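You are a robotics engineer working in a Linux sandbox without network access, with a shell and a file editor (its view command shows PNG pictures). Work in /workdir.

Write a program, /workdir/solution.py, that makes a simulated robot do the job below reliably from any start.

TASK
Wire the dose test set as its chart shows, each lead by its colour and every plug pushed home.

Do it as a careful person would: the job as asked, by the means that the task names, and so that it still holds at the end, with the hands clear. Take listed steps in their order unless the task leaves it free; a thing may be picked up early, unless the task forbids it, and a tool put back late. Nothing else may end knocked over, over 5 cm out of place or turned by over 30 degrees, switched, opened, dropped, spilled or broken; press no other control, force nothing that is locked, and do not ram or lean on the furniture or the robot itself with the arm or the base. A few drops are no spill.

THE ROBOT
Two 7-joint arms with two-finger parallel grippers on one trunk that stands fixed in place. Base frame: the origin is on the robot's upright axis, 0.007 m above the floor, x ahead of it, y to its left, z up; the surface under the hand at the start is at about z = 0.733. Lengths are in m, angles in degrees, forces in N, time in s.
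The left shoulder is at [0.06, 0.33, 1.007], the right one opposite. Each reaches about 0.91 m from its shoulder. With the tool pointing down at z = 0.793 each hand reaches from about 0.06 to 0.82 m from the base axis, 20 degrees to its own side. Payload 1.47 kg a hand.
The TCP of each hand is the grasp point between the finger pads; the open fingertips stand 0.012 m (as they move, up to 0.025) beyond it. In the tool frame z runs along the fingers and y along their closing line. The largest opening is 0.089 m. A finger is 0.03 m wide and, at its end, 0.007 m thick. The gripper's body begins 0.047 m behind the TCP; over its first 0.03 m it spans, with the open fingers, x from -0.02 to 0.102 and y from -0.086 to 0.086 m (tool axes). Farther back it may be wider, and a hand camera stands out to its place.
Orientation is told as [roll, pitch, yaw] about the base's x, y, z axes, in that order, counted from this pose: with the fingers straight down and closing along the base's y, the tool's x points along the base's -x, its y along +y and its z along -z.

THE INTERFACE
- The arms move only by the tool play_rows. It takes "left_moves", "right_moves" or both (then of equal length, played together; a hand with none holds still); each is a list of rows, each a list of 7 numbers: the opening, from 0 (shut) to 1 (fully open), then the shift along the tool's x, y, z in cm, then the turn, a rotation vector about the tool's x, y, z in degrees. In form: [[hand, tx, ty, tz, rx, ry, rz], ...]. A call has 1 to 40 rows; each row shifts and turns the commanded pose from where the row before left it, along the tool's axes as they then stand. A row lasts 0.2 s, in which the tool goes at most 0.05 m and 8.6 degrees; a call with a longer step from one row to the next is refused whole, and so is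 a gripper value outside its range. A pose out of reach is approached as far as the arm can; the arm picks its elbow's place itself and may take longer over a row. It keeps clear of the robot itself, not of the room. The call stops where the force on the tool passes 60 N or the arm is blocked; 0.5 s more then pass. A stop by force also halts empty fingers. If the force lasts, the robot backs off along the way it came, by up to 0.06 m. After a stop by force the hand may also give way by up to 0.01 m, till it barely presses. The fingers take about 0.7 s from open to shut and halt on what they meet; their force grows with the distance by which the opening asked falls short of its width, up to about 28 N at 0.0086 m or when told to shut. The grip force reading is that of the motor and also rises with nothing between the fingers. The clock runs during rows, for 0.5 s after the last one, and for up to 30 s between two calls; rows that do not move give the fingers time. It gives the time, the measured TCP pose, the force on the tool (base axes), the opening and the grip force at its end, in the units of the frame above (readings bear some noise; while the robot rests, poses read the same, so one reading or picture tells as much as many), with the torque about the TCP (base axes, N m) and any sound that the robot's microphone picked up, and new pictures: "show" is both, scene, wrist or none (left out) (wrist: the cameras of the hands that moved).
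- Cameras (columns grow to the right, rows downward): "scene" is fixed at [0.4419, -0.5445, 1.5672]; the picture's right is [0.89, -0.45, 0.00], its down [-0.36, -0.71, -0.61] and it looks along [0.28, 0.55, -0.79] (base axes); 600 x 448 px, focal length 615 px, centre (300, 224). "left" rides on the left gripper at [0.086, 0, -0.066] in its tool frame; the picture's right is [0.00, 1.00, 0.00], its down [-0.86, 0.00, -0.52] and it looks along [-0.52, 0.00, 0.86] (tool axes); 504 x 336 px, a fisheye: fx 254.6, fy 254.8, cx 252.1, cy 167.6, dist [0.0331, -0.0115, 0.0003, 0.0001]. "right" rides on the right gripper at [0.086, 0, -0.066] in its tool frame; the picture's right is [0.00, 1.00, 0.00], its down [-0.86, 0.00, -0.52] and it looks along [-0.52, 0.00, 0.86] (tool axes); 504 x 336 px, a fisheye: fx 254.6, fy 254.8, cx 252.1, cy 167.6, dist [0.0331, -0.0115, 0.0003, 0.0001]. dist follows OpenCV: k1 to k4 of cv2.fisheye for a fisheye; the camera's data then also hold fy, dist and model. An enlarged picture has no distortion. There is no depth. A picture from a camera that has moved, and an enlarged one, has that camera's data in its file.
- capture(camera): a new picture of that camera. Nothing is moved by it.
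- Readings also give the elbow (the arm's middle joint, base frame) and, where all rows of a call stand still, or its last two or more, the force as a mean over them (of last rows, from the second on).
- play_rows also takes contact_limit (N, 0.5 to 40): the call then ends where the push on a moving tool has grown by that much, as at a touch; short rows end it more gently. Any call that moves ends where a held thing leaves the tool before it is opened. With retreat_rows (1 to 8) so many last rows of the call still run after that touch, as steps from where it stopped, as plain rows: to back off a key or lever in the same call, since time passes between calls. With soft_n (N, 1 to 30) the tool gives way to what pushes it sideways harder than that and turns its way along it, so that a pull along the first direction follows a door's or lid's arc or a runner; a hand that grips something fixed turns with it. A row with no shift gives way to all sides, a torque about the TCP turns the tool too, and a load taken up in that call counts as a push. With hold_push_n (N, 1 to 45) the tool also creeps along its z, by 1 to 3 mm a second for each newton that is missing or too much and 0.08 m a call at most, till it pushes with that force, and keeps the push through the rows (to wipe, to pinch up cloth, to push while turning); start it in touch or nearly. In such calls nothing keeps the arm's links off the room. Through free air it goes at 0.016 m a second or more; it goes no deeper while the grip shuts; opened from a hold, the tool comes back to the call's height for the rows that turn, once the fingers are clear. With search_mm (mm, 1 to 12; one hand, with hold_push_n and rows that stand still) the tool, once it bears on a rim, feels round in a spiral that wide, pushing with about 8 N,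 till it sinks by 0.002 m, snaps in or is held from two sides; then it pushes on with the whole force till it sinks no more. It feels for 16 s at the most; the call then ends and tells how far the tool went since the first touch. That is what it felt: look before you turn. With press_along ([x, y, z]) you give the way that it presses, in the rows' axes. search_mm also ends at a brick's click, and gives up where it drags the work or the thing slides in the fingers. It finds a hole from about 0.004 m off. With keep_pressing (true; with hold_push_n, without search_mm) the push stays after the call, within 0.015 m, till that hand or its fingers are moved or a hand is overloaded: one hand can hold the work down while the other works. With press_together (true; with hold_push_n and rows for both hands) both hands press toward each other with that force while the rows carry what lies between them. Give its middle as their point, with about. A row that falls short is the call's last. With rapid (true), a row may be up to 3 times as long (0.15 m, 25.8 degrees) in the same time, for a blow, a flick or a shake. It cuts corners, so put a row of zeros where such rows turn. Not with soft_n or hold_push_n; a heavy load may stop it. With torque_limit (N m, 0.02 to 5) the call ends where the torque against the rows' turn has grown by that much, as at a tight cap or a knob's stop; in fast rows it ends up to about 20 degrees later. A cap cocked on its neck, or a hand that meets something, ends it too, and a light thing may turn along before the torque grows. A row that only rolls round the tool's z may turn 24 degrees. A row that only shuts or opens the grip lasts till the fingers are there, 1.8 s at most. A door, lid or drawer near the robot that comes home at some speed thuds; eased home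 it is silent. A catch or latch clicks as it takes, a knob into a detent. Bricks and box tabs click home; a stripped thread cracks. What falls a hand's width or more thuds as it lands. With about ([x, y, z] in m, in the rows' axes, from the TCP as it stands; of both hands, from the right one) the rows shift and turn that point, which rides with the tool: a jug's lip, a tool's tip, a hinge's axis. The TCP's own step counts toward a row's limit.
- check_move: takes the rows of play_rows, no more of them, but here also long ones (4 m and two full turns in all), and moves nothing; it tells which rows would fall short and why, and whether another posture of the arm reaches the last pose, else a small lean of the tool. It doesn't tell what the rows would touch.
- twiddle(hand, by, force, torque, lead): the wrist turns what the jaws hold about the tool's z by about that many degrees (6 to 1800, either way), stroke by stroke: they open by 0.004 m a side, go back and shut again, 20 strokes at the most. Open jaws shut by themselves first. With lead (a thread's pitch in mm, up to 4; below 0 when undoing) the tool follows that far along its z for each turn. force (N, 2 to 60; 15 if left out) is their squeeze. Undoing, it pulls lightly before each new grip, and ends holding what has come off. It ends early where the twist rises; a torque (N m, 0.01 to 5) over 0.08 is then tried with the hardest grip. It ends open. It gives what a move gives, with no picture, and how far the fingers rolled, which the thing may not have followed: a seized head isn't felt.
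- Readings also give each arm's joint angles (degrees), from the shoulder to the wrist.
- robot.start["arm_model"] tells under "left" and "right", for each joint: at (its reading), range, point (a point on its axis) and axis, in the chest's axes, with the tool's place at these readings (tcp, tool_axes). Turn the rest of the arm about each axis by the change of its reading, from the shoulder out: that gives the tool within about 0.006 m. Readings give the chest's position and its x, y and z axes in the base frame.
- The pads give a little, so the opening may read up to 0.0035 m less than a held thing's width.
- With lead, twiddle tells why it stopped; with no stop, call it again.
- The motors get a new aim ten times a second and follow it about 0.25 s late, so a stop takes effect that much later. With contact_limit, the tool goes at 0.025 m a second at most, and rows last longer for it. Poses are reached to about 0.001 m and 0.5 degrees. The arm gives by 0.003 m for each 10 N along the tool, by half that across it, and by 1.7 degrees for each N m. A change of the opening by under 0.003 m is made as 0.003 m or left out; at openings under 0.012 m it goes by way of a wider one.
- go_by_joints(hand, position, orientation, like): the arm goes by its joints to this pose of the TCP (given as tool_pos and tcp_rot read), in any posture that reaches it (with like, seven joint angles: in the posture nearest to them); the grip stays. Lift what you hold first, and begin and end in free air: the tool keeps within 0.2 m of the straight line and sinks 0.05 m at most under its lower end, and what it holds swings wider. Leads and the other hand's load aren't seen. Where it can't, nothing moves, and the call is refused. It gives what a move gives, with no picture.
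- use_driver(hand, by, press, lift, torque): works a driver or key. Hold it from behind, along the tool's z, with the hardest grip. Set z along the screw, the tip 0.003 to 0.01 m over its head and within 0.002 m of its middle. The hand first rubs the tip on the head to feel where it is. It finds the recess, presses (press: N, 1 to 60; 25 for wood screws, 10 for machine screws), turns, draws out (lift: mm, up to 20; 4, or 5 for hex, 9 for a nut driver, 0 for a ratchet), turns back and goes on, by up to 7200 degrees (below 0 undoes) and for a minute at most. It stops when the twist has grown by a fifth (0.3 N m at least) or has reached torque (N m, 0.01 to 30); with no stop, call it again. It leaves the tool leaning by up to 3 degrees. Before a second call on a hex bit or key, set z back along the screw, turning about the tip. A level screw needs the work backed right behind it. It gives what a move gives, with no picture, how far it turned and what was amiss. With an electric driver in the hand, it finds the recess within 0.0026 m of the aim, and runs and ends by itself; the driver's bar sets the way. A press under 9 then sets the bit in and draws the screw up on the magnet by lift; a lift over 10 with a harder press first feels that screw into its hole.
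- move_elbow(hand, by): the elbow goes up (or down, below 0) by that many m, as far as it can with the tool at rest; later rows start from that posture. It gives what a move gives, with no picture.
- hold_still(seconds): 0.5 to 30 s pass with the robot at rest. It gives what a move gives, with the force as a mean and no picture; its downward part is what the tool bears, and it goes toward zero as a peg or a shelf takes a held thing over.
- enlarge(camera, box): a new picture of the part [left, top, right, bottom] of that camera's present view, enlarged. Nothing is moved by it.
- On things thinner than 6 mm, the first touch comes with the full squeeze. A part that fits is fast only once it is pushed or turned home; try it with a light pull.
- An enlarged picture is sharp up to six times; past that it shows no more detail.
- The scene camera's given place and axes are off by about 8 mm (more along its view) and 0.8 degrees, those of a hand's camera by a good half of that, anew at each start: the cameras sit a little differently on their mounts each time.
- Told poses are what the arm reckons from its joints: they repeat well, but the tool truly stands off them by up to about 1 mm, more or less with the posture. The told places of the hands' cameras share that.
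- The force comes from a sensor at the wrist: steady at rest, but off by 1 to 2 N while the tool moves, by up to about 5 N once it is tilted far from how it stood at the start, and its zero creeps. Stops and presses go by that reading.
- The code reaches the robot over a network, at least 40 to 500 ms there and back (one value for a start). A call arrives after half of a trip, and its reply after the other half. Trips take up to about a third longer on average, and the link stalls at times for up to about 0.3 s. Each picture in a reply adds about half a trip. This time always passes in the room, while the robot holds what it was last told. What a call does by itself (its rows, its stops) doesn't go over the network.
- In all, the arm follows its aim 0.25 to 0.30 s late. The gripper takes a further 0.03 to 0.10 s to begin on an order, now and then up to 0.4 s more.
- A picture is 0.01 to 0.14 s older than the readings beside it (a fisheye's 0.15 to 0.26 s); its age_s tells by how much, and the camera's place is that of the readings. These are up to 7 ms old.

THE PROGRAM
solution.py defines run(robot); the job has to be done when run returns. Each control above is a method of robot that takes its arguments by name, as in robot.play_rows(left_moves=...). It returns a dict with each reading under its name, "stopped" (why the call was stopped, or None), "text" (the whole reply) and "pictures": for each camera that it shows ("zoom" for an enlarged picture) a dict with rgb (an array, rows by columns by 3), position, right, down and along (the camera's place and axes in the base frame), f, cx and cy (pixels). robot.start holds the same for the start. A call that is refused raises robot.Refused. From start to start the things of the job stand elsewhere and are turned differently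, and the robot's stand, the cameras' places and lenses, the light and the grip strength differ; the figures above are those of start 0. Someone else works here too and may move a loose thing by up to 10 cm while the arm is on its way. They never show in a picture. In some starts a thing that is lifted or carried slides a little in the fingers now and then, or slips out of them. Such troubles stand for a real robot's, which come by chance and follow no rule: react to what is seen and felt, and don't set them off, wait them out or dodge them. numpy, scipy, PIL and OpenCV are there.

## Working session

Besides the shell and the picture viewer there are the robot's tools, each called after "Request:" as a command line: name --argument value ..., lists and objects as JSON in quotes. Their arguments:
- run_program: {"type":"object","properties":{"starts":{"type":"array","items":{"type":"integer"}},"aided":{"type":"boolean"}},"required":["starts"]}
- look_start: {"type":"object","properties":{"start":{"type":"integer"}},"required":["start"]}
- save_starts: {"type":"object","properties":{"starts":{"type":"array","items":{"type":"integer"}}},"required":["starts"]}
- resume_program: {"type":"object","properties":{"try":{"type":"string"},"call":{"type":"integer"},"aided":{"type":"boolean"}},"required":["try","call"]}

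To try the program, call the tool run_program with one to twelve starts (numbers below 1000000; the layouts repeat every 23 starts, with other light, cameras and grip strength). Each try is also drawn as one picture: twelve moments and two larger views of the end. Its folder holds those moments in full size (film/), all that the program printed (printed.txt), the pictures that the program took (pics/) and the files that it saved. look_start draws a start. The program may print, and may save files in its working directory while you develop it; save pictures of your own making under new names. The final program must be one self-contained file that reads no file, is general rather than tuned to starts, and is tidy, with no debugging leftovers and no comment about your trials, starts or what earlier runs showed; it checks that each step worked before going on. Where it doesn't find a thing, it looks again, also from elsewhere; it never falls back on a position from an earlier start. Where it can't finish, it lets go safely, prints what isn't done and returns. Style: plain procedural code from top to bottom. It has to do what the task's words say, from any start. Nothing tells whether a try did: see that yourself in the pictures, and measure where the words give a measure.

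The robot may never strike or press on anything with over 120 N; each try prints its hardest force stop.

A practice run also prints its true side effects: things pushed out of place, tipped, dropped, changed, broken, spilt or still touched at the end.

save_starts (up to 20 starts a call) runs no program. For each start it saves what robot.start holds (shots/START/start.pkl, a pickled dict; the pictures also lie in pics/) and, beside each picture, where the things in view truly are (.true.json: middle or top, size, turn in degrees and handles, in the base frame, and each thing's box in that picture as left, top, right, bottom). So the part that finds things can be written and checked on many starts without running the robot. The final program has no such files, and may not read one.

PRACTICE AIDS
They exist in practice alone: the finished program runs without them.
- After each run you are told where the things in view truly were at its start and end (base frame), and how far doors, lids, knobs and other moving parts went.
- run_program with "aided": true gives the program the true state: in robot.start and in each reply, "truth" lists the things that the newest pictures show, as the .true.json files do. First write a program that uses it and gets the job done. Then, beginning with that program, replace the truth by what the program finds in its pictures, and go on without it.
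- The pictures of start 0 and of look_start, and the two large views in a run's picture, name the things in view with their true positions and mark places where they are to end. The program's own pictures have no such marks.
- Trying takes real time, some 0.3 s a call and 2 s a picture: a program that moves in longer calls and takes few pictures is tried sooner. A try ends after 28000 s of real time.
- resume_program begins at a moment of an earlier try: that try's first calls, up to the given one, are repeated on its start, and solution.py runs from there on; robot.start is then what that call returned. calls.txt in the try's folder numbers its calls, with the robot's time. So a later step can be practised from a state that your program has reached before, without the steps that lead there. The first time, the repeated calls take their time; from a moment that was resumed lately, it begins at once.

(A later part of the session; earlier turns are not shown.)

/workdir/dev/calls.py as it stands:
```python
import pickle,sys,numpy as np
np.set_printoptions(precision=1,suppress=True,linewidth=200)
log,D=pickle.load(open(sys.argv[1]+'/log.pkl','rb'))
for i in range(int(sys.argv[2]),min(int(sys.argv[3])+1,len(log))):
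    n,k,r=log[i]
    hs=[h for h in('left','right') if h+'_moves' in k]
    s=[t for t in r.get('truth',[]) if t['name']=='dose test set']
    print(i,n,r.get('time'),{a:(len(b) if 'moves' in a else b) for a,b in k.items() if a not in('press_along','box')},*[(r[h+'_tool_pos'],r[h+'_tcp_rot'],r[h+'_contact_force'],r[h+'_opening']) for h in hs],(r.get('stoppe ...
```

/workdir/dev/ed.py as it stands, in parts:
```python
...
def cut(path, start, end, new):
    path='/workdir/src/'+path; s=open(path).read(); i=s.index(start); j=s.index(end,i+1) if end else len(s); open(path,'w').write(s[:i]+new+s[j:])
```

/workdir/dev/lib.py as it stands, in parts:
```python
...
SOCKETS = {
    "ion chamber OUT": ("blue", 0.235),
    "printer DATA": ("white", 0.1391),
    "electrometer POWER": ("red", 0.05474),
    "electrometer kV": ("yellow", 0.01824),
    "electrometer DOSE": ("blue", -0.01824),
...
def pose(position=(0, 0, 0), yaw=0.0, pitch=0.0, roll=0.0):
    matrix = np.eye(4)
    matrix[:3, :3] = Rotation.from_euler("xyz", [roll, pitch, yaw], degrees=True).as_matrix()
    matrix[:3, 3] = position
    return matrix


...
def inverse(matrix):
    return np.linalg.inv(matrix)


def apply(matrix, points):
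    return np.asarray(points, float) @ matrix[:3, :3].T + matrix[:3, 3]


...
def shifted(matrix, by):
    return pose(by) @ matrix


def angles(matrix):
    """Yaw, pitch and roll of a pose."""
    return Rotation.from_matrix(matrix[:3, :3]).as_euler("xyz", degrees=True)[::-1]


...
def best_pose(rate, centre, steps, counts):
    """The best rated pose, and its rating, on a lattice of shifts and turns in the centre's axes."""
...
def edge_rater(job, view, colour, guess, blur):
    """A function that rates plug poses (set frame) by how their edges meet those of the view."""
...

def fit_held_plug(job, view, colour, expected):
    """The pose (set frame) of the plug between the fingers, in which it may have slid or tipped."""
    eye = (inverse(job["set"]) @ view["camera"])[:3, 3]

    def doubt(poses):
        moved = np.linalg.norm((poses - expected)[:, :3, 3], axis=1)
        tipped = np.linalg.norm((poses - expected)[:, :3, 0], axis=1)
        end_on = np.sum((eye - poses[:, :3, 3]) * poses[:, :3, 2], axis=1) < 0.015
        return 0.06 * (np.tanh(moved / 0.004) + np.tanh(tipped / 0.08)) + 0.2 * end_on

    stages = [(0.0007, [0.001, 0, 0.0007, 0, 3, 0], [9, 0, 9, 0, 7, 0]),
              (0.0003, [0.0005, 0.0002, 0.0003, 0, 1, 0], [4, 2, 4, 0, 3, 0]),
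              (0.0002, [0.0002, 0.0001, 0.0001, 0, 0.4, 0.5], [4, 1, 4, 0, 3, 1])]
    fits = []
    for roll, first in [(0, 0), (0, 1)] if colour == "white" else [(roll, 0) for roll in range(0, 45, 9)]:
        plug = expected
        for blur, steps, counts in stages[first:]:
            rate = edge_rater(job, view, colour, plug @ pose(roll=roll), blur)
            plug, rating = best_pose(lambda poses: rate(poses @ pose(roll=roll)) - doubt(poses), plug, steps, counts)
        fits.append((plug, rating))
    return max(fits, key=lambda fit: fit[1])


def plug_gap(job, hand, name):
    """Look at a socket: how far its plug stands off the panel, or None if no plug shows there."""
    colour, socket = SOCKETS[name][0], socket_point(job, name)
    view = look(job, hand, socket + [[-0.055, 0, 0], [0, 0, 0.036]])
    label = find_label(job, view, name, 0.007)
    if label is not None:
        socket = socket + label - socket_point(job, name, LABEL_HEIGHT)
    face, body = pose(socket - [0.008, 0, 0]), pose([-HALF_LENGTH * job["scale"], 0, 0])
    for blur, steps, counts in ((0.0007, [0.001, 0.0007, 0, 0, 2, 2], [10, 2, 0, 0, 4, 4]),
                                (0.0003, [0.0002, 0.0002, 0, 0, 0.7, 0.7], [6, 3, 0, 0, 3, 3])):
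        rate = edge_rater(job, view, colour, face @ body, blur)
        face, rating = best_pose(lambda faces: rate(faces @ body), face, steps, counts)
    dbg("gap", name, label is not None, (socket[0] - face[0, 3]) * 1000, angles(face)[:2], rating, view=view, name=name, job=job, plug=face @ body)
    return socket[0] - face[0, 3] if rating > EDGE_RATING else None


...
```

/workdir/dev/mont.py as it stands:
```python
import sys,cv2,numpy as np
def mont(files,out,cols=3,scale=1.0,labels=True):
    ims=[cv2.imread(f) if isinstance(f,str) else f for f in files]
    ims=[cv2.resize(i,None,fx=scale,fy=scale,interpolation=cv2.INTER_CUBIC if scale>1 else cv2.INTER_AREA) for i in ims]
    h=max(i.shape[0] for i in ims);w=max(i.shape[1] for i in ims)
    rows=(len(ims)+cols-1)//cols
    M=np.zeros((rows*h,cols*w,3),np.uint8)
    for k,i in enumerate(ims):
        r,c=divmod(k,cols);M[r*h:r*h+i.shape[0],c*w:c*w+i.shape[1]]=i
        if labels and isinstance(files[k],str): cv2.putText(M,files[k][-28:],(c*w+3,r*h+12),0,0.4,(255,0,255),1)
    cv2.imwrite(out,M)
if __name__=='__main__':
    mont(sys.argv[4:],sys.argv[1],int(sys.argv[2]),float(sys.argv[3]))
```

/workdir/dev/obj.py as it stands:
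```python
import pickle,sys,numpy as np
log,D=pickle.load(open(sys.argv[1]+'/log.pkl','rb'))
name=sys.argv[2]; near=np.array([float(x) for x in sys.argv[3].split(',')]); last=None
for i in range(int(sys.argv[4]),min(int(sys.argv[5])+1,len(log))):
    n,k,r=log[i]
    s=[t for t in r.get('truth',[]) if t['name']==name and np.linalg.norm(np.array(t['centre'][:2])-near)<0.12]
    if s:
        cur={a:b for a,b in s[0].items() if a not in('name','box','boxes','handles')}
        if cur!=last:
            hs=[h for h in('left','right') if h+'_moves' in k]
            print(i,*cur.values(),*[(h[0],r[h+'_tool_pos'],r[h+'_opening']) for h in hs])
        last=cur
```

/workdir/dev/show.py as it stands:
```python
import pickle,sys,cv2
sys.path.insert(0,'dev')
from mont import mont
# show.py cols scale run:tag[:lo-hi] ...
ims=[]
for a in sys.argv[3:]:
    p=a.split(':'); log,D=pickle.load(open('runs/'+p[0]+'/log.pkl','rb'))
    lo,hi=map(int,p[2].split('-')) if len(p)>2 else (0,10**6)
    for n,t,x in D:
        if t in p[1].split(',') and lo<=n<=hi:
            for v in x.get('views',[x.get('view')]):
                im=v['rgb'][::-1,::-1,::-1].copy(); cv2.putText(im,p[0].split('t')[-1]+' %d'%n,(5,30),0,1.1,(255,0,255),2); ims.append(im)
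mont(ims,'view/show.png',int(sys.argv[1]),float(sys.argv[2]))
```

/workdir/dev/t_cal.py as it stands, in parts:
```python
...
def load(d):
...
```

View /workdir/view/show.png

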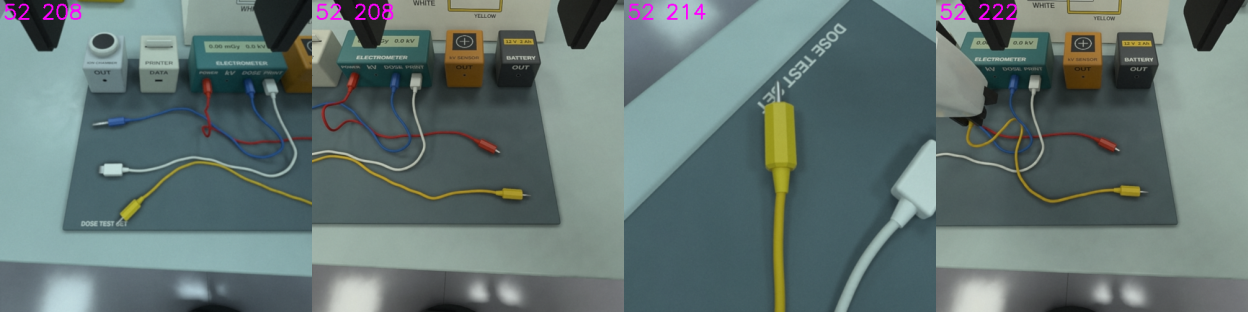

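```bash
cd /workdir && cat dev/t_ih.py dev/t_ih2.py; grep -h inhand runs/019_start49/debug.txt runs/019_start63/debug.txt; python3 dev/summ.py -v runs/018_start32 | grep "prn"| cut -c1-600; python3 dev/summ.py runs/019_start64 runs/019_start46| cut -c1-520
```

```text
import pickle,sys
sys.path.insert(0,'dev')
from lib import *
from mont import mont
np.set_printoptions(precision=1,suppress=True)
ims=[]
for a in sys.argv[1:]:
    d,c=a.split(':'); log,D=pickle.load(open('runs/'+d+'/log.pkl','rb'))
    x=[x for n,t,x in D if t=='inhand' and n==int(c)][0]; job,view=x['job'],x['view']; colour=SOCKETS[x['name']][0]
    tool=inverse(job['set'])@view['told']@inverse(job['mount'][view['hand']]); exp=tool@x['held']
    plug,r=fit_held_plug(job,view,colour,exp)
    print(a,r,(plug-exp)[:3,3]*1000,angles(plug),[edge_rater(job,view,colour,exp,b)(exp[None])*100 for b in(0.0007,0.0003)])
    for P in(exp,plug):
        im=view['rgb'][:,:,::-1].copy(); eye=(inverse(P)@inverse(job['set'])@view['camera'])[:3,3]
        pts,_,o=plug_edges(job,colour,eye)
        for p,oo in zip(project(view,apply(job['set']@P,pts)),o): cv2.circle(im,tuple(np.round(p).astype(int)),1,(0,0,255) if oo else (0,255,0),-1)
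        ims.append(im[::-1,::-1].copy())
mont(ims,'view/show.png',4 if len(ims)>2 else 2,0.6 if len(ims)>2 else 0.9)
import pickle,sys
sys.path.insert(0,'dev')
from lib import *
import lib_old
np.set_printoptions(precision=1,suppress=True)
for d in sys.argv[1:]:
    log,D=pickle.load(open(d+'/log.pkl','rb'))
    for n,t,x in D:
        if t!='inhand': continue
        job,view=x['job'],x['view']; colour=SOCKETS[x['name']][0]
        tool=inverse(job['set'])@view['told']@inverse(job['mount'][view['hand']]); exp=tool@x['held']
        lean=np.degrees(np.arcsin(tool[0,2]))
        if colour!='white' and lean<20: continue
        plug,r=fit_held_plug(job,view,colour,exp); p0,r0=lib_old.fit_held_plug(job,view,colour,exp)
        print(d[5:],n,colour,'%.0f'%lean,'%.2f'%r,(plug-exp)[:3,3]*1000,'%.1f'%angles(plug)[1],*(['OLD %.2f'%r0,(p0-exp)[:3,3]*1000,'%.1f'%angles(p0)[1]] if abs(r-r0)>0.005 else []))
[96] inhand 1.092 [ 0.   0.2 -0.4] 0.32 [0.6 0.2]
[145] inhand 1.206 [-0.3  0.2 -0.3] -0.208 [ 0.7 -0.1]
[194] inhand 1.052 [ 1.3  0.3 -2.2] -1.431 [ 1.  -0.2]
[243] inhand 1.165 [-0.3  0.1 -0.5] 0.277 [1.3 0.1]
[292] inhand 1.195 [ 0.2  0.2 -0.1] 0.413 [1.5 0.4]
[343] inhand 1.11 [ 0.2  0.2 -0.4] 0.006 [1.5 0.4]
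[416] inhand 1.029 [ 4.7  0.1 -4.7] 0.595 [1.5 0.7]
[512] inhand 1.098 [-1.1  0.2 -0.3] 0.824 [1.4 1. ]
[78] inhand 1.064 [-0.2  0.1  0.1] 1.991 [ 1.  -0.2]
[124] inhand 1.227 [-0.3  0.1 -0.3] -0.034 [ 1.  -0.3]
[169] inhand 1.087 [ 5.8  0.2 -4.6] -0.794 [ 1.7 -0. ]
[220] inhand 1.124 [ 0.8  0.3 -0.7] 0.755 [3.1 0.6]
[268] inhand 1.282 [-0.2  0.1 -0.1] -0.002 [1.7 0.6]
[316] inhand 1.191 [-0.7  0.1  0.2] 0.018 [3.5 0.9]
[366] inhand 0.773 [-0.4  0.5 -3.8] 0.199 [3.4 1.2]
[460] inhand 1.018 [-1.2  0.  -0. ] -0.086 [2.1 1.3]
[511] inhand 0.972 [ 3.9  0.1 -4.1] -1.828 [2.2 1.3]
[341] prn 0.71 [-217.5 198.3] 107.0 2.48 left 14 -4 2 0 0.73 0.96 0.49 |dn 0.63 0.3  |cl 18.0 -0.5 |br [-209.2 78.3] 20.0 1.49 F[10.1 -4.4 35.1] [-0. -0.] |ih 1.04 [0.1 0.5 -1.] 1.77 [0.4 -0.1] |a:-12.8(-0.,0.2) |8:-5. |13:-5.1 |18:-4.9 |23:-4.9 |28:-4.8 |33:-4.7 |38:5.7* |39:6.1 |1:6.4(0.7,2.6) => True True
== 019_start46  cal(23 16 8 0.22) felt[-1.1 -2.1] DOSE*23 POWER*18 PRINT*28 kV*18 bat*23
[296] prn 0.82 [-144. 222.] 77.0 0.78 left 8 0 4 0 0.99 0 0.62 |dn 1.33 3.5 F |cl 12.1 5.5 |PASS right 12.1 [0.3 3.2 -0.3] None |PASS left 18.0 [0.3 -4.2 -0.9] None |br [-209.8 80.1] 20.0 1.38 F[12.5 -0.2 33.5] [-0. -0.1] |ih 0.88 [0.1 0.3 -0.] -1.16 [3.9 -1.1] |a:-12.5(-0.1,0.2) |8:-8.1 |13:-4.4 |18:-4. |23:-2.3* |24:-2.4 |1:-2.4(0.3,2.2) => True True ion*23 sens*23 real 2069 cpu 70 gaps 0.6 0.4 -0.4 0.4 0.4 0.4 0.4 1.0
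== 019_start64  cal(23 16 8 0.12) felt[-1.1 -0.7]
[56] DOSE 0.86 [-60.2 -170.6] -141.5 inf None None |DRAW blue 1.34 left 8 -4 4 0 0.94 0 0.99 [0.5 -0.1] |dn 0.15 2.1 F |SHIFT [-20.8 33.4] 14.1 |HOOKED [-87.6 -141.8 187.3] [0.3 -0.1 0.4] => False False DOSE*28 POWER*23
[173] PRINT 0.86 [-155.5 -191.4] -90.0 1.05 right 8 4 4 0 0.93 0.01 0.62 |dn 0.91 3.7 F |cl 18.5 3.5 |br [-214.1 5.5] -20.0 1.29 F[8.3 2.9 35.7] [-0. 0.] |ih 1.08 [0.3 0.5 -1.] -0.43 [1.8 0.] |a:-12.9(-0.,0.1) |8:-6.3 |13:-6.1 |18:-6. |23:-6.1 |28:-5.9 |33:-5.5 |38:-4.2 |44:-3.1 |1:-3.5(5.4,0.5) => False True |TRACK 12 [0.8 4.6 1.3] 0.31 |GAP PRINT True 5.8 [0. 2.] 1.17 finish*23 kV*23 bat*23 prn*18
[412] ion 0.85 [-31.4 186.5] 50.0 inf None None |DRAW blue 2.19 left 8 0 4 0 0.82 0.37 0.79 [-53.5 7.8] |dn 0.33 1.8 F |SHIFT [-49.6 -7.7] 3.3 |DRAWSTOP stopped in row 2 (left hand): the force on the tool changed => False False |TRACK 12 [-4.1 0.3 0.7] 0.32
[434] ion 0.84 [-22.4 174.4] 30.0 inf None None |DRAW blue 2.28 left 2 -4 4 0 0.98 0.21 0.8 [-59.9 8.] |dn 1.29 3.9 F |SHIFT [-58.7 4.4] 4.8 |DRAWSTOP stopped in row 2 (left hand): the force on the tool changed => False False
[456] ion 0.84 [-25.9 178.2] 30.0 inf None None |DRAW blue 2.26 left 2 -4 4 0 0.98 0.23 0.79 [-55.9 5.5] |dn 1.59 3.2 F |SHIFT [-55.2 4.7] 4.8 |DRAWSTOP stopped in row 2 (left hand): the force on the tool changed => False False |TRACK 12 [-4.7 1.6 0.5] 0.36
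[478] ion 0.86 [-25.9 176.5] 28.5 inf None None |DRAW blue 1.71 left 8 0 4 0 0.82 0.00 0.76 [-49.5 4.7] |dn 0.33 2.2 F |SHIFT [-55.2 6.4] 3.7 |DRAWSTOP stopped in row 2 (left hand): the force on the tool changed => False False |TRACK 12 [-4.3 2. 0.6] 0.19
[501] sens 0.85 [-213.6 -165.4] -54.5 0.71 right 8 0 4 0 0.99 0.00 0.55 |dn 1.13 3.4 F |cl 14.4 3.0 |br [-180.8 -82.2] -20.0 1.02 F[9. 3.7 32.5] [0.1 0.2] |ih 1.08 [-0. 0.1 0.1] -0.13 [2.6 -0.1] |a:-17.4(0.4,-0.) |8:-7.7 |13:-5.1 |18:-4.1 |23:0.2* |24:0.1 |1:0.2(0.2,0.4) |HOOKED [-185.8 -43.9 140.] [3.4 -2. -2.1] => True True
[559] ion 0.86 [-25.1 173.8] 25.5 inf None None |DRAW blue 1.72 left 8 0 4 0 0.82 0.07 0.75 [-48.9 4.6] |dn 0.53 1.9 F |SHIFT [-55.9 9.1] 3.3 |DRAWSTOP stopped in row 2 (left hand): the force on the tool changed => False False |TRACK 12 [-5.8 2.1 0.2] 0.18
[583] ion 0.86 [-22.4 175.2] 27.0 inf None None |DRAW blue 2.43 left 8 -4 4 0 0.64 0.07 0.70 [-68.3 11.4] |dn 1.55 3.7 F |SHIFT [-58.7 7.7] 4.8 |DRAWSTOP stopped in row 2 (left hand): the force on the tool changed => False False |TRACK 12 [-5. 0.3 0.6] 0.35
[603] back [19.5 -10.5 0.] |br [-201.6 0.] 0.0 0.18 |SLID_BACK [-9.3 2.9 19.1] [17.3 -8.2] |TRACK 12 [-0.7 4.5 1.3] 0.29
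[628] ion 0.86 [-26.7 180.6] 28.5 inf None None |DRAW blue 1.75 left 8 0 4 0 0.82 0.05 0.75 [-49.2 4.3] |dn 0.33 1.3 F |SHIFT [-54.3 6.5] 3.7 => False False |NOTRACK 0 |SEARCHED (array([664. , 12. , 749.3]), np.float64(-1.0)) |TRACK 9 [-13.2 -4.4 2.1] 0.38
[654] back [37.5 -23.3 0.] |br [-201.6 0.] 0.0 -0.31 |SLID_BACK [-12.5 8.9 21.2] [31.9 -20.4]
[679] ion 0.85 [-26.5 174.4] 23.0 inf None None |DRAW blue 2.30 left 8 0 4 0 0.82 0.16 0.69 [-72.9 12.3] |dn 2.23 4.2 F |SHIFT [-54.5 12.6] 3.7 |DRAWSTOP stopped in row 2 (left hand): the force on the tool changed => False False |TRACK 10 [-7.5 -1.9 1.5] 0.24
[703] ion 0.84 [-35.2 200.2] 38.5 1.12 left 8 -7 4 0 0.86 0 0.71 |DRAW blue 0.82 left 8 -4 4 0 0.98 0.01 0.71 [-32.5 0.1] |dn 0.14 1.1 F |SHIFT [-45.8 11.8] 7.8 => False False
[726] ion 0.84 [-82.1 214.2] 43.0 0.71 left 8 0 4 0 0.99 0 0.68 |dn 0.53 2.8 F |cl 14.8 0.3 |br [-209.9 179.8] 20.0 1.45 F[8.6 -4. 29.9] [0.1 0.2] |ih 0.90 [-0.5 0.3 0.5] 0.00 [1.2 0.1] |a:-34.3(0.,-0.6) |8:-12.6 |13:-10.8 |18:-9.5 |23:-7.9 |28:0.5 |33:16.9* |1:17.(1.4,-0.1) => True True |TRACK 8 [10.7 1.5 -1.7] 0.15 real 2998 cpu 109 gaps 0.0 0.6 0.2 0.2 0.2 1.2 1.2 -0.8
```

```bash
cd /workdir && python3 dev/t_ih.py 019_start49:416 019_start63:169 019_start63:511 019_start63:366
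```

```text
019_start49:416 1.0292330692606795 [ 4.7  0.1 -4.7] [ 0.3  0.6 -0. ] [array([105.4]), array([84.1])]
019_start63:169 1.0871060458251827 [ 5.8  0.2 -4.6] [ 0.  -0.8  0.1] [array([123.1]), array([87.3])]
019_start63:511 0.9719660762878116 [ 3.9  0.1 -4.1] [-0.4 -1.8 -0.1] [array([95.1]), array([64.2])]
019_start63:366 0.7730313482406254 [-0.4  0.5 -3.8] [-0.6  0.2 -0.3] [array([107.1]), array([72.8])]
```

View /workdir/view/show.png

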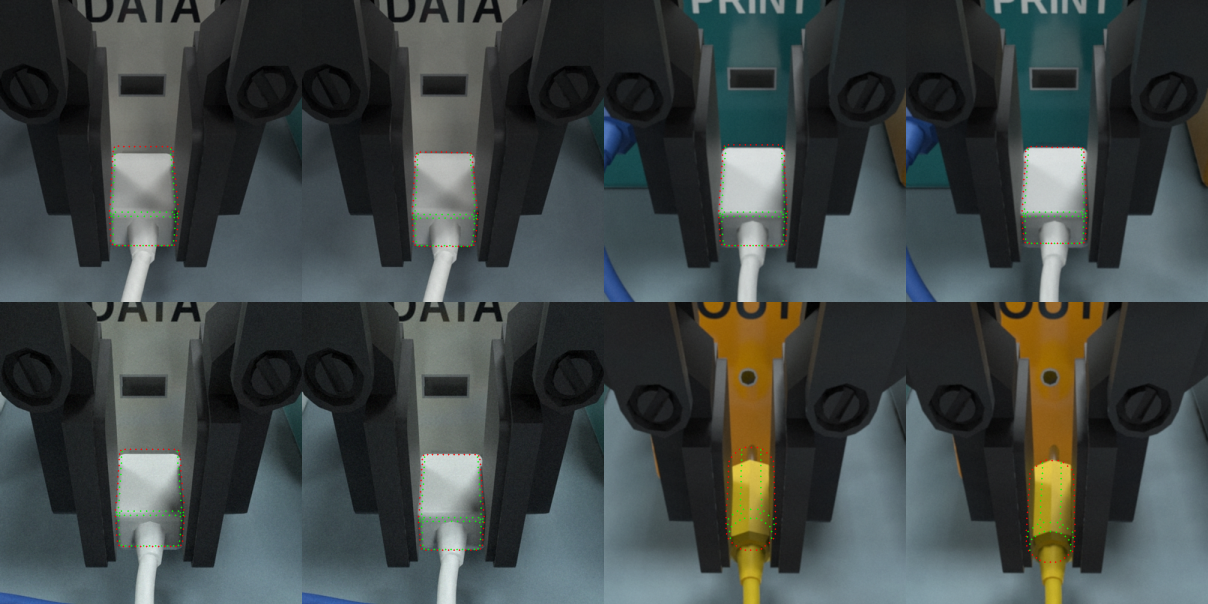

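```bash
cd /workdir && cat > dev/coll_ih.py <<'E'
import pickle,sys,glob,re
sys.path.insert(0,'dev')
from lib import *
np.set_printoptions(precision=1,suppress=True,linewidth=200)
out=[]
for d in sorted(sys.argv[2:]):
    log,D=pickle.load(open(d+'/log.pkl','rb'))
    txt={int(m[1]):m[2] for m in re.finditer(r'\[(\d+)\] inhand (.*)',open(d+'/debug.txt').read())}
    for n,t,x in D:
        if t!='inhand': continue
        job,view=x['job'],x['view']; colour=SOCKETS[x['name']][0]
        tool=inverse(job['set'])@view['told']@inverse(job['mount'][view['hand']]); exp=tool@x['held']
        tr=[q for q in log[n][2].get('truth',[]) if q['name']==colour+' plug']
        tr=min(tr,key=lambda q:np.linalg.norm(np.array(q['centre'])-(job['set']@exp)[:3,3]),default=None)
        out.append(dict(run=d[5:],n=n,colour=colour,job={k:job[k] for k in('set','scale')},view=view,exp=exp,tool=tool,truth=tr,opening=log[n-1][2][view['hand']+'_opening'],txt=txt[n],name=x['name']))
pickle.dump(out,open(sys.argv[1],'wb'))
E
python3 dev/coll_ih.py dev/ih.pkl runs/018_* runs/019_* && python3 - <<'E'
import pickle,sys
sys.path.insert(0,'dev')
from lib import *
np.set_printoptions(precision=1,suppress=True,linewidth=200)
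I=pickle.load(open('dev/ih.pkl','rb'))
print(I[2]['truth'])
for x in sorted([x for x in I if x['colour']=='white'],key=lambda x:x['job']['scale']):
    c=apply(inverse(x['job']['set']@x['exp']),x['truth']['centre'])*1000
    print(x['run'][-2:],x['n'],x['name'][-5:],x['view']['hand'][0],'%.3f'%x['job']['scale'],'%.1f'%(x['opening']*1000),c,x['txt'][:32])
E
```

```text
{'name': 'white plug', 'centre': [0.606, 0.048, 0.771], 'size': [0.017, 0.011, 0.046], 'yaw': -81.0, 'tilt': 90, 'foot_top_z': [0.765, 0.777]}
51 329  DATA l 0.965 16.8 [-1.2  0.7 -1.5] 1.058 [ 0.7  0.1 -2.2] 0.265 [ 0
51 400 PRINT r 0.965 16.8 [-1.7 -0.7 -0.6] 1.044 [ 0.3  0.1 -2.3] -0.639 [ 
63 169 PRINT r 0.966 16.8 [ 0.6 -0.4 -0.7] 1.087 [ 5.8  0.2 -4.6] -0.794 [ 
63 220 PRINT r 0.966 16.8 [ 1.1 -0.6 -0.4] 1.124 [ 0.8  0.3 -0.7] 0.755 [3.
63 511  DATA l 0.966 16.8 [-0.3  0.  -0.5] 0.972 [ 3.9  0.1 -4.1] -1.828 [2
11 220 PRINT r 0.969 16.8 [-0.2  0.3 -1.2] 0.947 [-0.3  0.3 -0.9] -1.634 [ 
11 371  DATA l 0.969 16.8 [-1.1 -0.2 -0.1] 1.051 [ 1.2  0.1 -2.9] 0.022 [ 0
t7 178 PRINT r 0.974 16.8 [-1.2  0.9 -1. ] 1.092 [ 0.8  0.2 -1.5] -0.023 [ 
t7 326  DATA l 0.974 16.8 [ 0.6  0.9 -1. ] 1.024 [ 0.9  0.4 -1.4] 1.293 [1.
10 198 PRINT r 0.975 16.8 [ 0.7  0.2 -0.3] 1.068 [ 1.1  0.2 -1.6] -0.229 [ 
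10 368  DATA l 0.975 16.8 [0.1 0.2 0.2] 0.999 [ 1.7  0.2 -1.9] 0.262 [ 2
49 194 PRINT r 0.979 16.8 [-0.9  0.4 -1.1] 1.052 [ 1.3  0.3 -2.2] -1.431 [ 
49 416  DATA l 0.979 16.8 [-0.3  0.4 -1.8] 1.029 [ 4.7  0.1 -4.7] 0.595 [1.
13 128 PRINT r 0.982 16.7 [ 0.4 -0.2 -0.2] 1.105 [ 0.9  0.4 -1.6] -0.13 [ 0
13 466  DATA l 0.982 16.7 [-0.4 -0.6  0.8] 1.011 [-0.6  0.4 -1.5] -0.018 [ 
37 197 PRINT r 0.991 17.3 [ 0.4  0.3 -0.8] 1.082 [ 1.4  0.2 -2. ] 0.213 [0.
37 365  DATA l 0.991 17.3 [-0.9 -0.3 -1.3] 1.038 [ 1.6  0.3 -3. ] 0.304 [-0
67 174 PRINT r 1.007 17.0 [-0.7  0.4 -0.4] 1.147 [-1.6  0.4 -0.9] 0.872 [ 0
67 323  DATA l 1.007 17.0 [-1.4  0.2 -0.9] 1.015 [-0.8  0.4 -0.6] 0.534 [1.
35 175 PRINT r 1.015 17.7 [-1.1  1.  -1. ] 1.04 [ 0.3  0.3 -0.8] 1.202 [ 1.
35 323  DATA l 1.015 17.7 [-1.4 -0.  -0.6] 1.009 [ 0.1  0.3 -1.8] 0.123 [0.
32 168 PRINT r 1.015 17.6 [-0.5 -0.7 -0.1] 1.104 [-0.   0.4 -1.6] 1.384 [1.
32 366  DATA l 1.015 18.0 [-0.3  1.  -0.1] 1.043 [ 0.1  0.5 -1. ] 1.778 [ 0
66 183 PRINT r 1.020 17.7 [-1.6  0.1 -0.6] 1.097 [ 0.3  0.3 -2.2] -1.171 [1
66 386  DATA l 1.020 17.7 [-0.1 -0.3 -0.7] 1.021 [ 0.6  0.4 -0.8] -0.121 [2
52 188 PRINT r 1.024 17.8 [ 1.5 -0.6  0.1] 1.145 [ 0.7  0.5 -0.8] -0.015 [1
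52 474  DATA l 1.024 17.8 [ 0.2  0.5 -0.1] 1.055 [ 0.3  0.4 -0.8] 0.7 [1.8 
61 123 PRINT r 1.028 17.5 [ 0.6 -1.3 -0.1] 1.022 [ 0.3  0.3 -2. ] -0.388 [1
61 370  DATA l 1.028 17.5 [ 0.2 -0.1  0.5] 1.067 [ 1.8 -0.  -1.1] 0.257 [ 3
68 170 PRINT r 1.033 17.5 [-0.9  1.  -0.2] 1.125 [-0.2  0.4 -1.3] 0.761 [0.
68 483  DATA l 1.033 17.5 [-0.7  0.  -0.2] 1.071 [-0.2  0.4 -0.5] -0.094 [3
47 176 PRINT r 1.033 17.5 [1.  0.  0.2] 1.065 [ 0.9  0.1 -1.3] 0.005 [3.
47 340  DATA l 1.033 18.0 [0.6 0.1 0.3] 1.035 [ 1.2  0.  -0.9] 0.244 [ 3
31 173 PRINT r 1.034 18.1 [ 0.5 -0.  -0.3] 1.138 [ 1.3  0.5 -1.6] -1.047 [1
31 371  DATA l 1.034 18.1 [-0.3  0.6 -1. ] 1.056 [ 0.   0.2 -0.9] 0.042 [ 2
62 214 PRINT r 1.037 18.1 [-1.2  0.3  0.8] 1.026 [-0.1  0.5  0.1] 3.934 [ 1
62 361  DATA l 1.037 18.1 [-0.1 -1.2  0.3] 1.065 [ 0.2  0.4 -1.4] 0.669 [-0
46 169 PRINT r 1.039 18.0 [-0.1 -0.8 -0.9] 1.042 [ 4.1  0.3 -3.6] -0.026 [1
46 342  DATA l 1.039 18.0 [-1.   1.7 -0.7] 0.887 [ 0.1  0.3 -0. ] -1.162 [ 
64 196 PRINT r 1.039 18.5 [-0.9 -0.5 -0.3] 1.084 [ 0.3  0.5 -1. ] -0.432 [1
64 384  DATA l 1.039 18.1 [ 0.3 -0.3 -1. ] 1.025 [ 3.5  0.3 -3.7] -1.569 [1
```

```bash
cd /workdir && python3 dev/summ.py -v runs/018_* runs/019_* | grep -E "^==|^\[[0-9]+\] (PRINT|prn)" | sed -E 's/^== [0-9]+_start([0-9]+).*/#\1/; s/^\[[0-9]+\] (\w+) [0-9.]+ \[[^]]*\] \S+ \S+ (\w)\w+ (\S+ \S+) .*\|cl (\S+).*\|ih \S+ (\[[^]]*\] \S+) .*\|a:[^|]*/\1 \2 \3 \4 \5 /; s/=>.*//' | tr -d '|' | cut -c1-130 | paste -sd' ' | sed 's/#/\n/g'; python3 dev/t_ih.py 018_start32:366 019_start64:196 >/dev/null
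```

```text
7 PRINT r 8 0 16.8 [0.8 0.2 -1.5] -0.02 8:-5.2 13:-5.1 18:-0.6* 19:0.1 1:0.5(0.3,0.)  prn l 8 0 16.8 [0.9 0.4 -1.4] 1.29 8:-4.8 13:-3.3 18:-3.2 23:0.9* 24:1. 1:1.(-0.1,0.4)  
10 PRINT r 8 0 16.8 [1.1 0.2 -1.6] -0.22 8:-3.2 13:-0.9 18:1.4* 19:1.4 1:1.2(0.6,0.1)  prn l 8 0 16.8 [1.7 0.2 -1.9] 0.26 8:-3.5 13:-3.3 18:1.* 19:2.1 1:2.2(0.7,-0.1)  
11 PRINT r 22 0 16.8 [-0.3 0.3 -0.9] -1.63 8:-8.7 13:-7.4 18:-3.* 19:-2.2 1:-2.4(0.2,0.8)  prn l 8 0 16.8 [1.2 0.1 -2.9] 0.02 8:-1.1 13:-0.2 18:3.* 19:3. 1:3.1(0.3,-1.)  
13 PRINT r 8 0 16.7 [0.9 0.4 -1.6] -0.13 8:-3.1 13:-0.3 18:1.5* 19:1.7 1:1.6(-0.,0.)  prn l 8 0 17.3 [-0.6 0.4 -1.5] -0.01 8:-3.8 13:0.6* 14:0.9 1:0.9(0.4,-0.4)  
31 PRINT r 8 0 18.1 [1.3 0.5 -1.6] -1.04 8:-4. 13:0.3* 14:0.2 1:0.1(-0.1,0.4)  prn l 8 0 18.1 [0. 0.2 -0.9] 0.04 8:-5.2 13:-3.4 18:0.1* 19:0.1 1:0.1(0.1,0.2)  
32 PRINT r 8 0 17.6 [-0. 0.4 -1.6] 1.38 8:-1.9 13:1.3* 14:1.4 1:1.2(0.5,-0.5)  prn l 14 -4 18.0 [0.1 0.5 -1.] 1.77 8:-5. 13:-5.1 18:-4.9 23:-4.9 28:-4.8 33:-4.7 38:5.7* 39:6.1 1:6.4(0.7,2.6)  
35 PRINT r 8 0 17.7 [0.3 0.3 -0.8] 1.20 8:-6.4 13:-6.3 18:-1.7 23:0.1* 24:0. 1:0.1(0.2,0.2)  prn l 8 0 17.7 [0.1 0.3 -1.8] 0.12 8:-4.5 13:-3.2 18:1.4* 19:1.9 1:1.9(0.3,-0.)  
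37 PRINT r 14 0 17.3 [1.4 0.2 -2.] 0.21 8:-5.2 13:-5.1 18:-2.9 23:-2.8 28:0.9* 29:0.9 1:1.(0.2,-0.2)  prn l 8 0 17.3 [1.6 0.3 -3.] 0.30 8:-3. 13:-2. 18:2.9* 19:3.7 1:3.6(0.4,-0.8)  
46 PRINT r 8 0 18.0 [4.1 0.3 -3.6] -0.02 8:-2.5 13:-1.3 18:-0.4 23:1.6 28:2.9* 29:3. 1:3.1(-0.,-1.7)  prn l 8 0 12.1 [0.1 0.3 -0.] -1.16 8:-8.1 13:-4.4 18:-4. 23:-2.3* 24:-2.4 1:-2.4(0.3,2.2)  
47 PRINT r 8 0 18.0 [0.9 0.1 -1.3] 0.00 8:-2.5 13:1.1* 14:2.4 1:2.6(0.2,-0.2)  prn l 8 0 18.0 [1.2 0. -0.9] 0.24 8:-4.1 13:-1.1 18:1.4* 19:1.4 1:1.6(0.2,0.)  
49 PRINT r 8 -4 17.1 [1.3 0.3 -2.2] -1.43 8:-5.4 13:-4.6 18:-2.4 23:1.5* 24:1.6 1:1.6(0.1,-0.5)  prn l 8 0 17.1 [4.7 0.1 -4.7] 0.59 8:-1.4 13:-1.1 18:-0.4 23:-0.2 28:-0. 33:0.1 38:0.5 44:9.8 1:9.5(0.6,5.7)  
51 prn l 8 0 16.8 [0.7 0.1 -2.2] 0.26 8:-0.4 13:1.8* 14:1.8 1:1.9(0.4,-0.3)  [356] PRINT 0.85 [-138.5 -205.7] -88.5 inf None None DRAW white 2.21 right 22 8 4 0 0.37 0.36 0.77 [0.8 0.8] dn 0.22 1.8 F SHIFT [ PRINT r 14 4 16.8 [0.3 0.1 -2.3] -0.63 8:-3.9 13:-3.8 18:-3.4 23:4.* 1:4.2(-0.,-0.4)  
52 PRINT r 14 0 17.8 [0.7 0.5 -0.8] -0.01 8:-6. 13:-3.9 18:-3.2 23:0.7* 24:0.7 1:0.8(0.3,0.1)  prn l 8 0 18.1 [0.3 0.4 -0.8] 0.7 8:-5.3 13:-3.1 18:1.3* 19:1.3 1:1.3(-0.1,0.5)  
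61 PRINT r 8 0 17.5 [0.3 0.3 -2.] -0.38 8:-2.3 13:2.6* 14:2.5 1:2.6(0.7,-0.4)  prn l 8 0 18.0 [1.8 -0. -1.1] 0.25 8:-4.4 13:-2.3 18:1.8* 19:1.8 1:1.8(0.7,0.4)  
62 PRINT r 22 0 18.1 [-0.1 0.5 0.1] 3.93 8:-1.1* 9:-0.2 1:-0.2(0.5,-0.4)  prn l 8 0 18.1 [0.2 0.4 -1.4] 0.66 8:-2. 13:2.9* 14:3.1 1:3.(-0.1,-0.8)  
63 PRINT r 8 0 16.8 [5.8 0.2 -4.6] -0.79 8:-2.6 13:-2.5 18:-2.6 23:-2.7 28:-2.4 33:-2.3 38:9.2 1:9.4(-1.9,9.4)  PRINT r 14 0 16.8 [0.8 0.3 -0.7] 0.75 8:-5.6 13:-2.5 18:-0.5* 19:-0.6 1:-0.6(0.8,0.6)  prn l 8 0 16.8 [3.9 0.1 -4.1] -1.82 8:-1. 13:-0.3 18:0.4 23:0.5 28:0.6 33:1.5 38:10.3 1:10.3(-0.,-0.)  
64 PRINT r 8 4 18.5 [0.3 0.5 -1.] -0.43 8:-6.3 13:-6.1 18:-6. 23:-6.1 28:-5.9 33:-5.5 38:-4.2 44:-3.1 1:-3.5(5.4,0.5)  prn l 8 0 18.1 [3.5 0.3 -3.7] -1.56 8:-1.3 13:-0.7 18:3.4* 1:3.5(0.3,-1.7)  
66 PRINT r 8 0 17.7 [0.3 0.3 -2.2] -1.17 8:-3.8 13:-3.8 18:0.5* 19:1.2 1:1.3(0.2,-0.7)  prn l 8 0 17.7 [0.6 0.4 -0.8] -0.12 8:-6.4 13:-5.4 18:-1.1* 19:-0.2 1:-0.1(0.,0.8)  
67 PRINT r 14 0 17.8 [-1.6 0.4 -0.9] 0.87 8:-6.2 13:-5. 18:-0.* 19:0.3 1:0.4(0.1,0.5)  prn l 14 0 17.0 [-0.8 0.4 -0.6] 0.53 8:-5. 13:-4.1 18:-0.1* 19:-0. 1:-0.1(-0.1,1.)  
68 PRINT r 8 0 17.9 [-0.2 0.4 -1.3] 0.76 8:-4. 13:-0.4 18:1.1* 19:1.1 1:1.2(0.8,0.1)  prn l 8 0 17.9 [-0.2 0.4 -0.5] -0.09 8:-5.1 13:-4.1 18:-0.3* 19:-0.3 1:-0.2(0.3,0.8) 
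```

View /workdir/view/show.png

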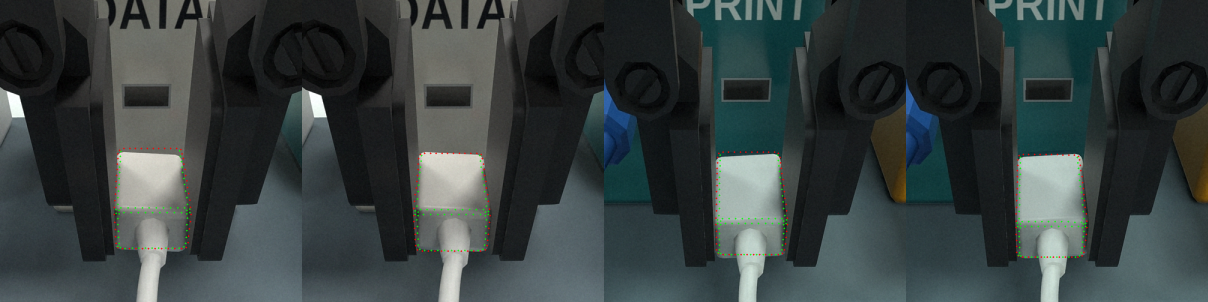

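```bash
cd /workdir && cp -r src dev/src_019 && cp dev/lib.py dev/lib_old.py && python3 - <<'E'
import sys; sys.path.insert(0,'dev')
from ed import *
cut('55_held.py','def fit_held_plug','def plug_gap','''def fit_held_plug(job, view, colour, expected):
    """The pose (set frame) of the plug between the fingers, in which it may have slid or tipped."""
    eye = (inverse(job["set"]) @ view["camera"])[:3, 3]
    sight = (expected[:3, 3] - eye) / np.linalg.norm(expected[:3, 3] - eye)

    def doubt(poses):
        moves = (poses - expected)[:, :3, 3]
        moved, tipped = np.linalg.norm(moves, axis=1), np.linalg.norm((poses - expected)[:, :3, 0], axis=1)
        in_depth = np.maximum(np.abs(moves @ sight) - np.linalg.norm(np.cross(moves, sight), axis=1), 0)
        end_on = np.sum((eye - poses[:, :3, 3]) * poses[:, :3, 2], axis=1) < 0.015
        return 0.06 * (np.tanh(moved / 0.004) + np.tanh(tipped / 0.08) + in_depth / 0.002) + 0.2 * end_on

    flat = colour == "white"
    stages = [(0.0007, [0.001, 0, 0.0007, 0, 3, 0], [9, 0, 9, 0, 7, 0]),
              (0.0003, [0.0005, 0.0002, 0.0003, 2, 1, 0], [4, 2, 4, 2 * flat, 3, 0]),
              (0.0002, [0.0002, 0.0001, 0.0001, 0.7, 0.4, 0.5], [4, 1, 4, 2 * flat, 3, 1])]
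    fits = []
    for roll, first in [(0, 0), (0, 1)] if flat else [(roll, 0) for roll in range(0, 45, 9)]:
        plug = expected
        for blur, steps, counts in stages[first:]:
            rate = edge_rater(job, view, colour, plug @ pose(roll=roll), blur)
            plug, rating = best_pose(lambda poses: rate(poses @ pose(roll=roll)) - doubt(poses), plug, steps, counts)
        fits.append((plug, rating))
    return max(fits, key=lambda fit: fit[1])


''')
E
sh dev/mk.sh; cat > dev/t_ih3.py <<'E'
import pickle,sys,time
sys.path.insert(0,'dev')
from lib import *
np.set_printoptions(precision=1,suppress=True,linewidth=200)
I=pickle.load(open('dev/ih.pkl','rb'))
for x in I:
    old=np.array(x['txt'].split('[')[1].split(']')[0].split(),float)
    if x['colour']!='white' and np.linalg.norm(old)<1.8: continue
    exp=x['exp']
    if x['colour']=='white' and x['run'][-2:]+str(x['n'])!='46342': exp=shifted(exp,[0,0,-0.0012])
    t=time.time(); plug,r=fit_held_plug(x['job'],x['view'],x['colour'],exp)
    print(x['run'][-2:],x['n'],x['colour'][0],'%.2f'%r,(plug-x['exp'])[:3,3]*1000,angles(plug),'|',x['txt'][:4],old if np.linalg.norm(old-(plug-x['exp'])[:3,3]*1000)>0.8 else '')
print(time.time()-t)
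E
python3 dev/t_ih3.py
```

```text
10 198 w 1.07 [ 0.7  0.2 -1.3] [ 0.1 -0.2  0.1] | 1.06 
10 316 r 1.15 [-0.5 -0.1 -0.1] [-0.1 -0.1 -0.1] | 1.15 [-2.1 -0.2  1. ]
10 368 w 0.98 [ 1.2  0.2 -1.5] [ 0.   0.9 -0.1] | 0.99 
11 125 r 1.09 [-3.8 -0.  -1.3] [0.1 4.4 0.1] | 1.09 
11 172 y 1.26 [-1.9 -0.1 -0.3] [0.2 0.  0.1] | 1.25 
11 220 w 0.95 [ 0.5  0.5 -1. ] [-0.8 -2.   2.7] | 0.94 [-0.3  0.3 -0.9]
11 268 b 0.94 [-0.3  0.2 -0.2] [0.1 6.8 0.2] | 0.95 [-2.   0.2  1.1]
11 371 w 1.04 [ 0.2  0.2 -2.1] [-0.1  0.   0.7] | 1.05 [ 1.2  0.1 -2.9]
13 128 w 1.11 [ 0.7  0.4 -1.2] [-0.7  1.1 -1.4] | 1.10 
13 466 w 1.04 [-0.5  0.5 -1.5] [-0.3 -0.   1.1] | 1.01 
31 173 w 1.13 [ 0.7  0.5 -1.1] [-0.6 -0.5 -2.6] | 1.13 
31 267 b 0.92 [-0.5  0.2  0. ] [ 0.3 -0.2 -0.2] | 0.95 [-2.4  0.   1.2]
31 371 w 1.07 [ 0.2  0.1 -1.1] [-0.3  0.  -1.5] | 1.05 
32 168 w 1.11 [ 0.1  0.3 -1.5] [-0.5  0.6 -0.8] | 1.10 
32 366 w 1.09 [ 0.3  0.5 -1.1] [-0.4  2.2  1.6] | 1.04 
35 175 w 1.09 [ 0.7  0.3 -1.2] [-0.   1.2  0.6] | 1.04 
35 323 w 1.04 [ 0.1  0.3 -1.9] [0.2 0.5 0.6] | 1.00 
37 197 w 1.05 [ 0.7  0.3 -1.6] [-0.2  0.2  2.1] | 1.08 [ 1.4  0.2 -2. ]
37 365 w 1.01 [ 0.7  0.3 -2.4] [-0.2  0.9  0.1] | 1.03 [ 1.6  0.3 -3. ]
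t7 178 w 1.10 [ 0.5  0.2 -1.2] [ 0.2 -0.   0.1] | 1.09 
t7 326 w 1.04 [ 0.7  0.4 -1.3] [-0.6  1.3  0.6] | 1.02 
46 77 b 1.04 [-1.3  0.4 -0.2] [-0.4  0.1  0.1] | 1.04 [-2.1  0.4  0.3]
46 169 w 1.04 [ 1.6  0.4 -1.5] [-0.2  0.8 -1. ] | 1.04 [ 4.1  0.3 -3.6]
46 342 w 0.89 [ 0.1  0.3 -0. ] [-0.4 -1.2  0.5] | 0.88 
47 176 w 1.08 [ 0.7  0.1 -1.1] [ 0.1  0.  -0.9] | 1.06 
47 340 w 1.04 [ 1.3  0.1 -1. ] [0.1 0.2 0.9] | 1.03 
49 194 w 1.05 [ 0.4  0.5 -1.4] [-0.2  0.2  1.2] | 1.05 [ 1.3  0.3 -2.2]
49 416 w 0.97 [ 0.5  0.5 -1.4] [-0.2  5.   3.2] | 1.02 [ 4.7  0.1 -4.7]
51 329 w 1.07 [ 0.1  0.  -1.8] [ 0.  -0.1 -0.7] | 1.05 
51 400 w 1.09 [ 0.1 -0.  -2.2] [-0.6 -0.7 -2.1] | 1.04 
52 140 b 0.97 [-0.3  0.2  0.7] [-0.6  0.4  0.1] | 0.98 [-3.8  0.3  1.8]
52 188 w 1.17 [ 0.4  0.5 -0.7] [-0.5 -0.  -0.6] | 1.14 
52 423 r 1.13 [-0.8  0.2 -0.1] [-0.6 -1.1 -0.1] | 1.16 [-3.   0.3  1.2]
52 474 w 1.06 [ 0.5  0.5 -1. ] [-0.6  0.9  1.6] | 1.05 
61 123 w 1.05 [ 0.2  0.3 -1.9] [-0.2 -0.8  1.2] | 1.02 
61 217 r 1.21 [-0.2 -0.1  0.8] [ 0.3 -0.  -0. ] | 1.23 [-1.2 -0.1  1.5]
61 370 w 1.07 [ 1.5 -0.  -0.9] [-0.3  0.3 -0.7] | 1.06 
62 77 b 1.00 [-0.   0.1  0.2] [-0.5 -0.1 -0. ] | 0.99 [-2.8  0.2  1.2]
62 214 w 1.03 [ 0.4  0.5 -0.1] [-0.4  4.3  1.4] | 1.02 
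62 361 w 1.09 [ 0.3  0.5 -1.5] [-0.1  1.1  2.4] | 1.06 
63 169 w 1.09 [ 0.3  0.3 -0.9] [-0.5  0.8 -0.6] | 1.08 [ 5.8  0.2 -4.6]
63 220 w 1.13 [ 0.8  0.3 -0.7] [-0.3  0.8 -0. ] | 1.12 
63 366 y 0.77 [-0.4  0.5 -3.8] [-0.6  0.2 -0.3] | 0.77 
63 511 w 0.97 [ 0.4  0.4 -1.4] [-0.4  1.4  1.3] | 0.97 [ 3.9  0.1 -4.1]
64 196 w 1.13 [-0.1  0.3 -0.8] [-0.5  0.2 -1.9] | 1.08 
64 384 w 1.02 [ 0.5  0.5 -1.4] [-0.7  1.8 -0.4] | 1.02 [ 3.5  0.3 -3.7]
66 183 w 1.11 [ 0.2  0.3 -2.1] [ 0.3 -1.   0.5] | 1.09 
66 386 w 1.03 [ 0.8  0.4 -1. ] [-0.6 -0.1  0.9] | 1.02 
67 174 w 1.15 [-0.3  0.4 -1.5] [-0.6  0.5 -0.4] | 1.14 [-1.6  0.4 -0.9]
67 323 w 1.04 [-0.2  0.4 -1. ] [0.  0.5 0.8] | 1.01 
68 170 w 1.14 [ 0.   0.4 -1.4] [-0.6  0.4 -0.1] | 1.12 
68 483 w 1.07 [-0.   0.4 -0.7] [-0.4 -0.1  0.1] | 1.07 
1.2580721378326416
```

```bash
cd /workdir && python3 dev/show.py 4 0.62 019_start64:survey,close:400-435; python3 dev/calls.py runs/019_start64 413 421 | cut -c1-220;  python3 dev/calls.py runs/019_start64 632 636 | cut -c1-220; python3 dev/obj.py runs/019_start64 "blue plug" 0.68,0.16 412 425 | cut -c1-200
```

```text
413 play_rows 894.7 {'left_moves': 6, 'right_moves': 6} ([0.6428, 0.1456, 0.8747], [0.0, -8.3, 7.0], [0.1, -0.8, -0.2], 0.0159) ([0.3605, -0.4335, 1.0597], [0.2, 0.1, -30.1], [-0.2, -0.4, 0.0], 0.0888)   ([0.625, -0.003,
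414 play_rows 899.2 {'left_moves': 4, 'contact_limit': 6} ([0.6437, 0.146, 0.7939], [-0.1, -7.7, 7.1], [-0.7, -1.2, 0.3], 0.0163)   ([0.625, -0.003, 0.791], -98.0)
415 play_rows 901.6 {'left_moves': 8, 'contact_limit': 6} ([0.6435, 0.1456, 0.7765], [-0.1, -7.8, 7.1], [0.1, -0.8, 1.8], 0.0163)   ([0.625, -0.003, 0.791], -98.0)
416 play_rows 903.3 {'left_moves': 3} ([0.6437, 0.1451, 0.7764], [-0.1, -7.8, 7.0], [2.0, -2.8, 0.9], 0.0033)   ([0.625, -0.003, 0.791], -98.0)
417 play_rows 905.2 {'left_moves': 5, 'contact_limit': 7} ([0.6378, 0.1464, 0.7872], [0.1, -7.5, 7.1], [-3.7, 0.1, -0.9], 0.0033) stopped in row 2 (left hand): the force on the tool changed by as much as w  ([0.62, -0.00
418 play_rows 907.4 {'left_moves': 3} ([0.638, 0.1463, 0.7867], [0.1, -7.4, 7.1], [0.4, -1.0, 0.0], 0.0126)   ([0.62, -0.003, 0.791], -97.0)
419 play_rows 909.4 {'left_moves': 2, 'contact_limit': 6} ([0.6366, 0.1452, 0.813], [-0.2, -7.8, 7.2], [0.4, -0.9, 0.0], 0.0126)   ([0.62, -0.003, 0.791], -97.0)
420 play_rows 916.4 {'left_moves': 5, 'contact_limit': 6} ([0.636, 0.1452, 0.9603], [-0.2, -7.8, 7.1], [0.5, -0.9, -0.1], 0.0126)   ([0.62, -0.003, 0.791], -97.0)
421 play_rows 919.3 {'left_moves': 10, 'right_moves': 10} ([0.5454, 0.1593, 1.0641], [0.3, -0.3, -8.0], [0.5, -1.0, 0.0], 0.0888) ([0.5037, -0.1375, 1.0649], [0.1, 0.2, -8.0], [-0.1, -0.6, -0.1], 0.0888)   ([0.62, -0.003
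632 play_rows 1314.2 {'left_moves': 3} ([0.6226, 0.1553, 0.7763], [0.0, -8.0, 7.0], [1.5, -2.5, 0.3], 0.0037)   ([0.613, -0.003, 0.791], -93.0)
633 play_rows 1318.5 {'left_moves': 5, 'contact_limit': 7} ([0.5711, 0.1653, 0.7795], [-0.1, -8.3, 7.1], [5.1, -2.9, 1.5], 0.0037)   ([0.577, 0.006, 0.791], -89.0)
634 play_rows 1321.1 {'left_moves': 3} ([0.5723, 0.1652, 0.7804], [-0.1, -8.3, 7.1], [0.1, -0.2, 0.1], 0.0126)   ([0.577, 0.006, 0.791], -89.0)
635 play_rows 1323.1 {'left_moves': 2, 'contact_limit': 6} ([0.5646, 0.1666, 0.8026], [-0.1, -8.3, 7.0], [0.1, -0.2, -0.1], 0.0126)   ([0.577, 0.006, 0.791], -89.0)
636 play_rows 1330.4 {'left_moves': 5, 'contact_limit': 6} ([0.565, 0.1662, 0.9595], [-0.1, -8.3, 7.1], [0.3, -0.2, -0.2], 0.0126)   ([0.577, 0.006, 0.791], -89.0)
412 [0.698, 0.182, 0.757] [0.014, 0.014, 0.07] -47.0 90 [0.749, 0.765]
414 [0.699, 0.182, 0.757] [0.014, 0.014, 0.07] -47.0 90 [0.749, 0.765] ('l', [0.6437, 0.146, 0.7939], 0.0163)
416 [0.702, 0.175, 0.757] [0.014, 0.014, 0.07] -47.0 90 [0.747, 0.767] ('l', [0.6437, 0.1451, 0.7764], 0.0033)
417 [0.702, 0.164, 0.759] [0.014, 0.014, 0.07] -75.0 79 [0.743, 0.776] ('l', [0.6378, 0.1464, 0.7872], 0.0033)
418 [0.702, 0.167, 0.757] [0.014, 0.014, 0.07] -66.0 90 [0.748, 0.767] ('l', [0.638, 0.1463, 0.7867], 0.0126)
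420 [0.702, 0.167, 0.757] [0.014, 0.014, 0.07] -67.0 90 [0.748, 0.767] ('l', [0.636, 0.1452, 0.9603], 0.0126)
```

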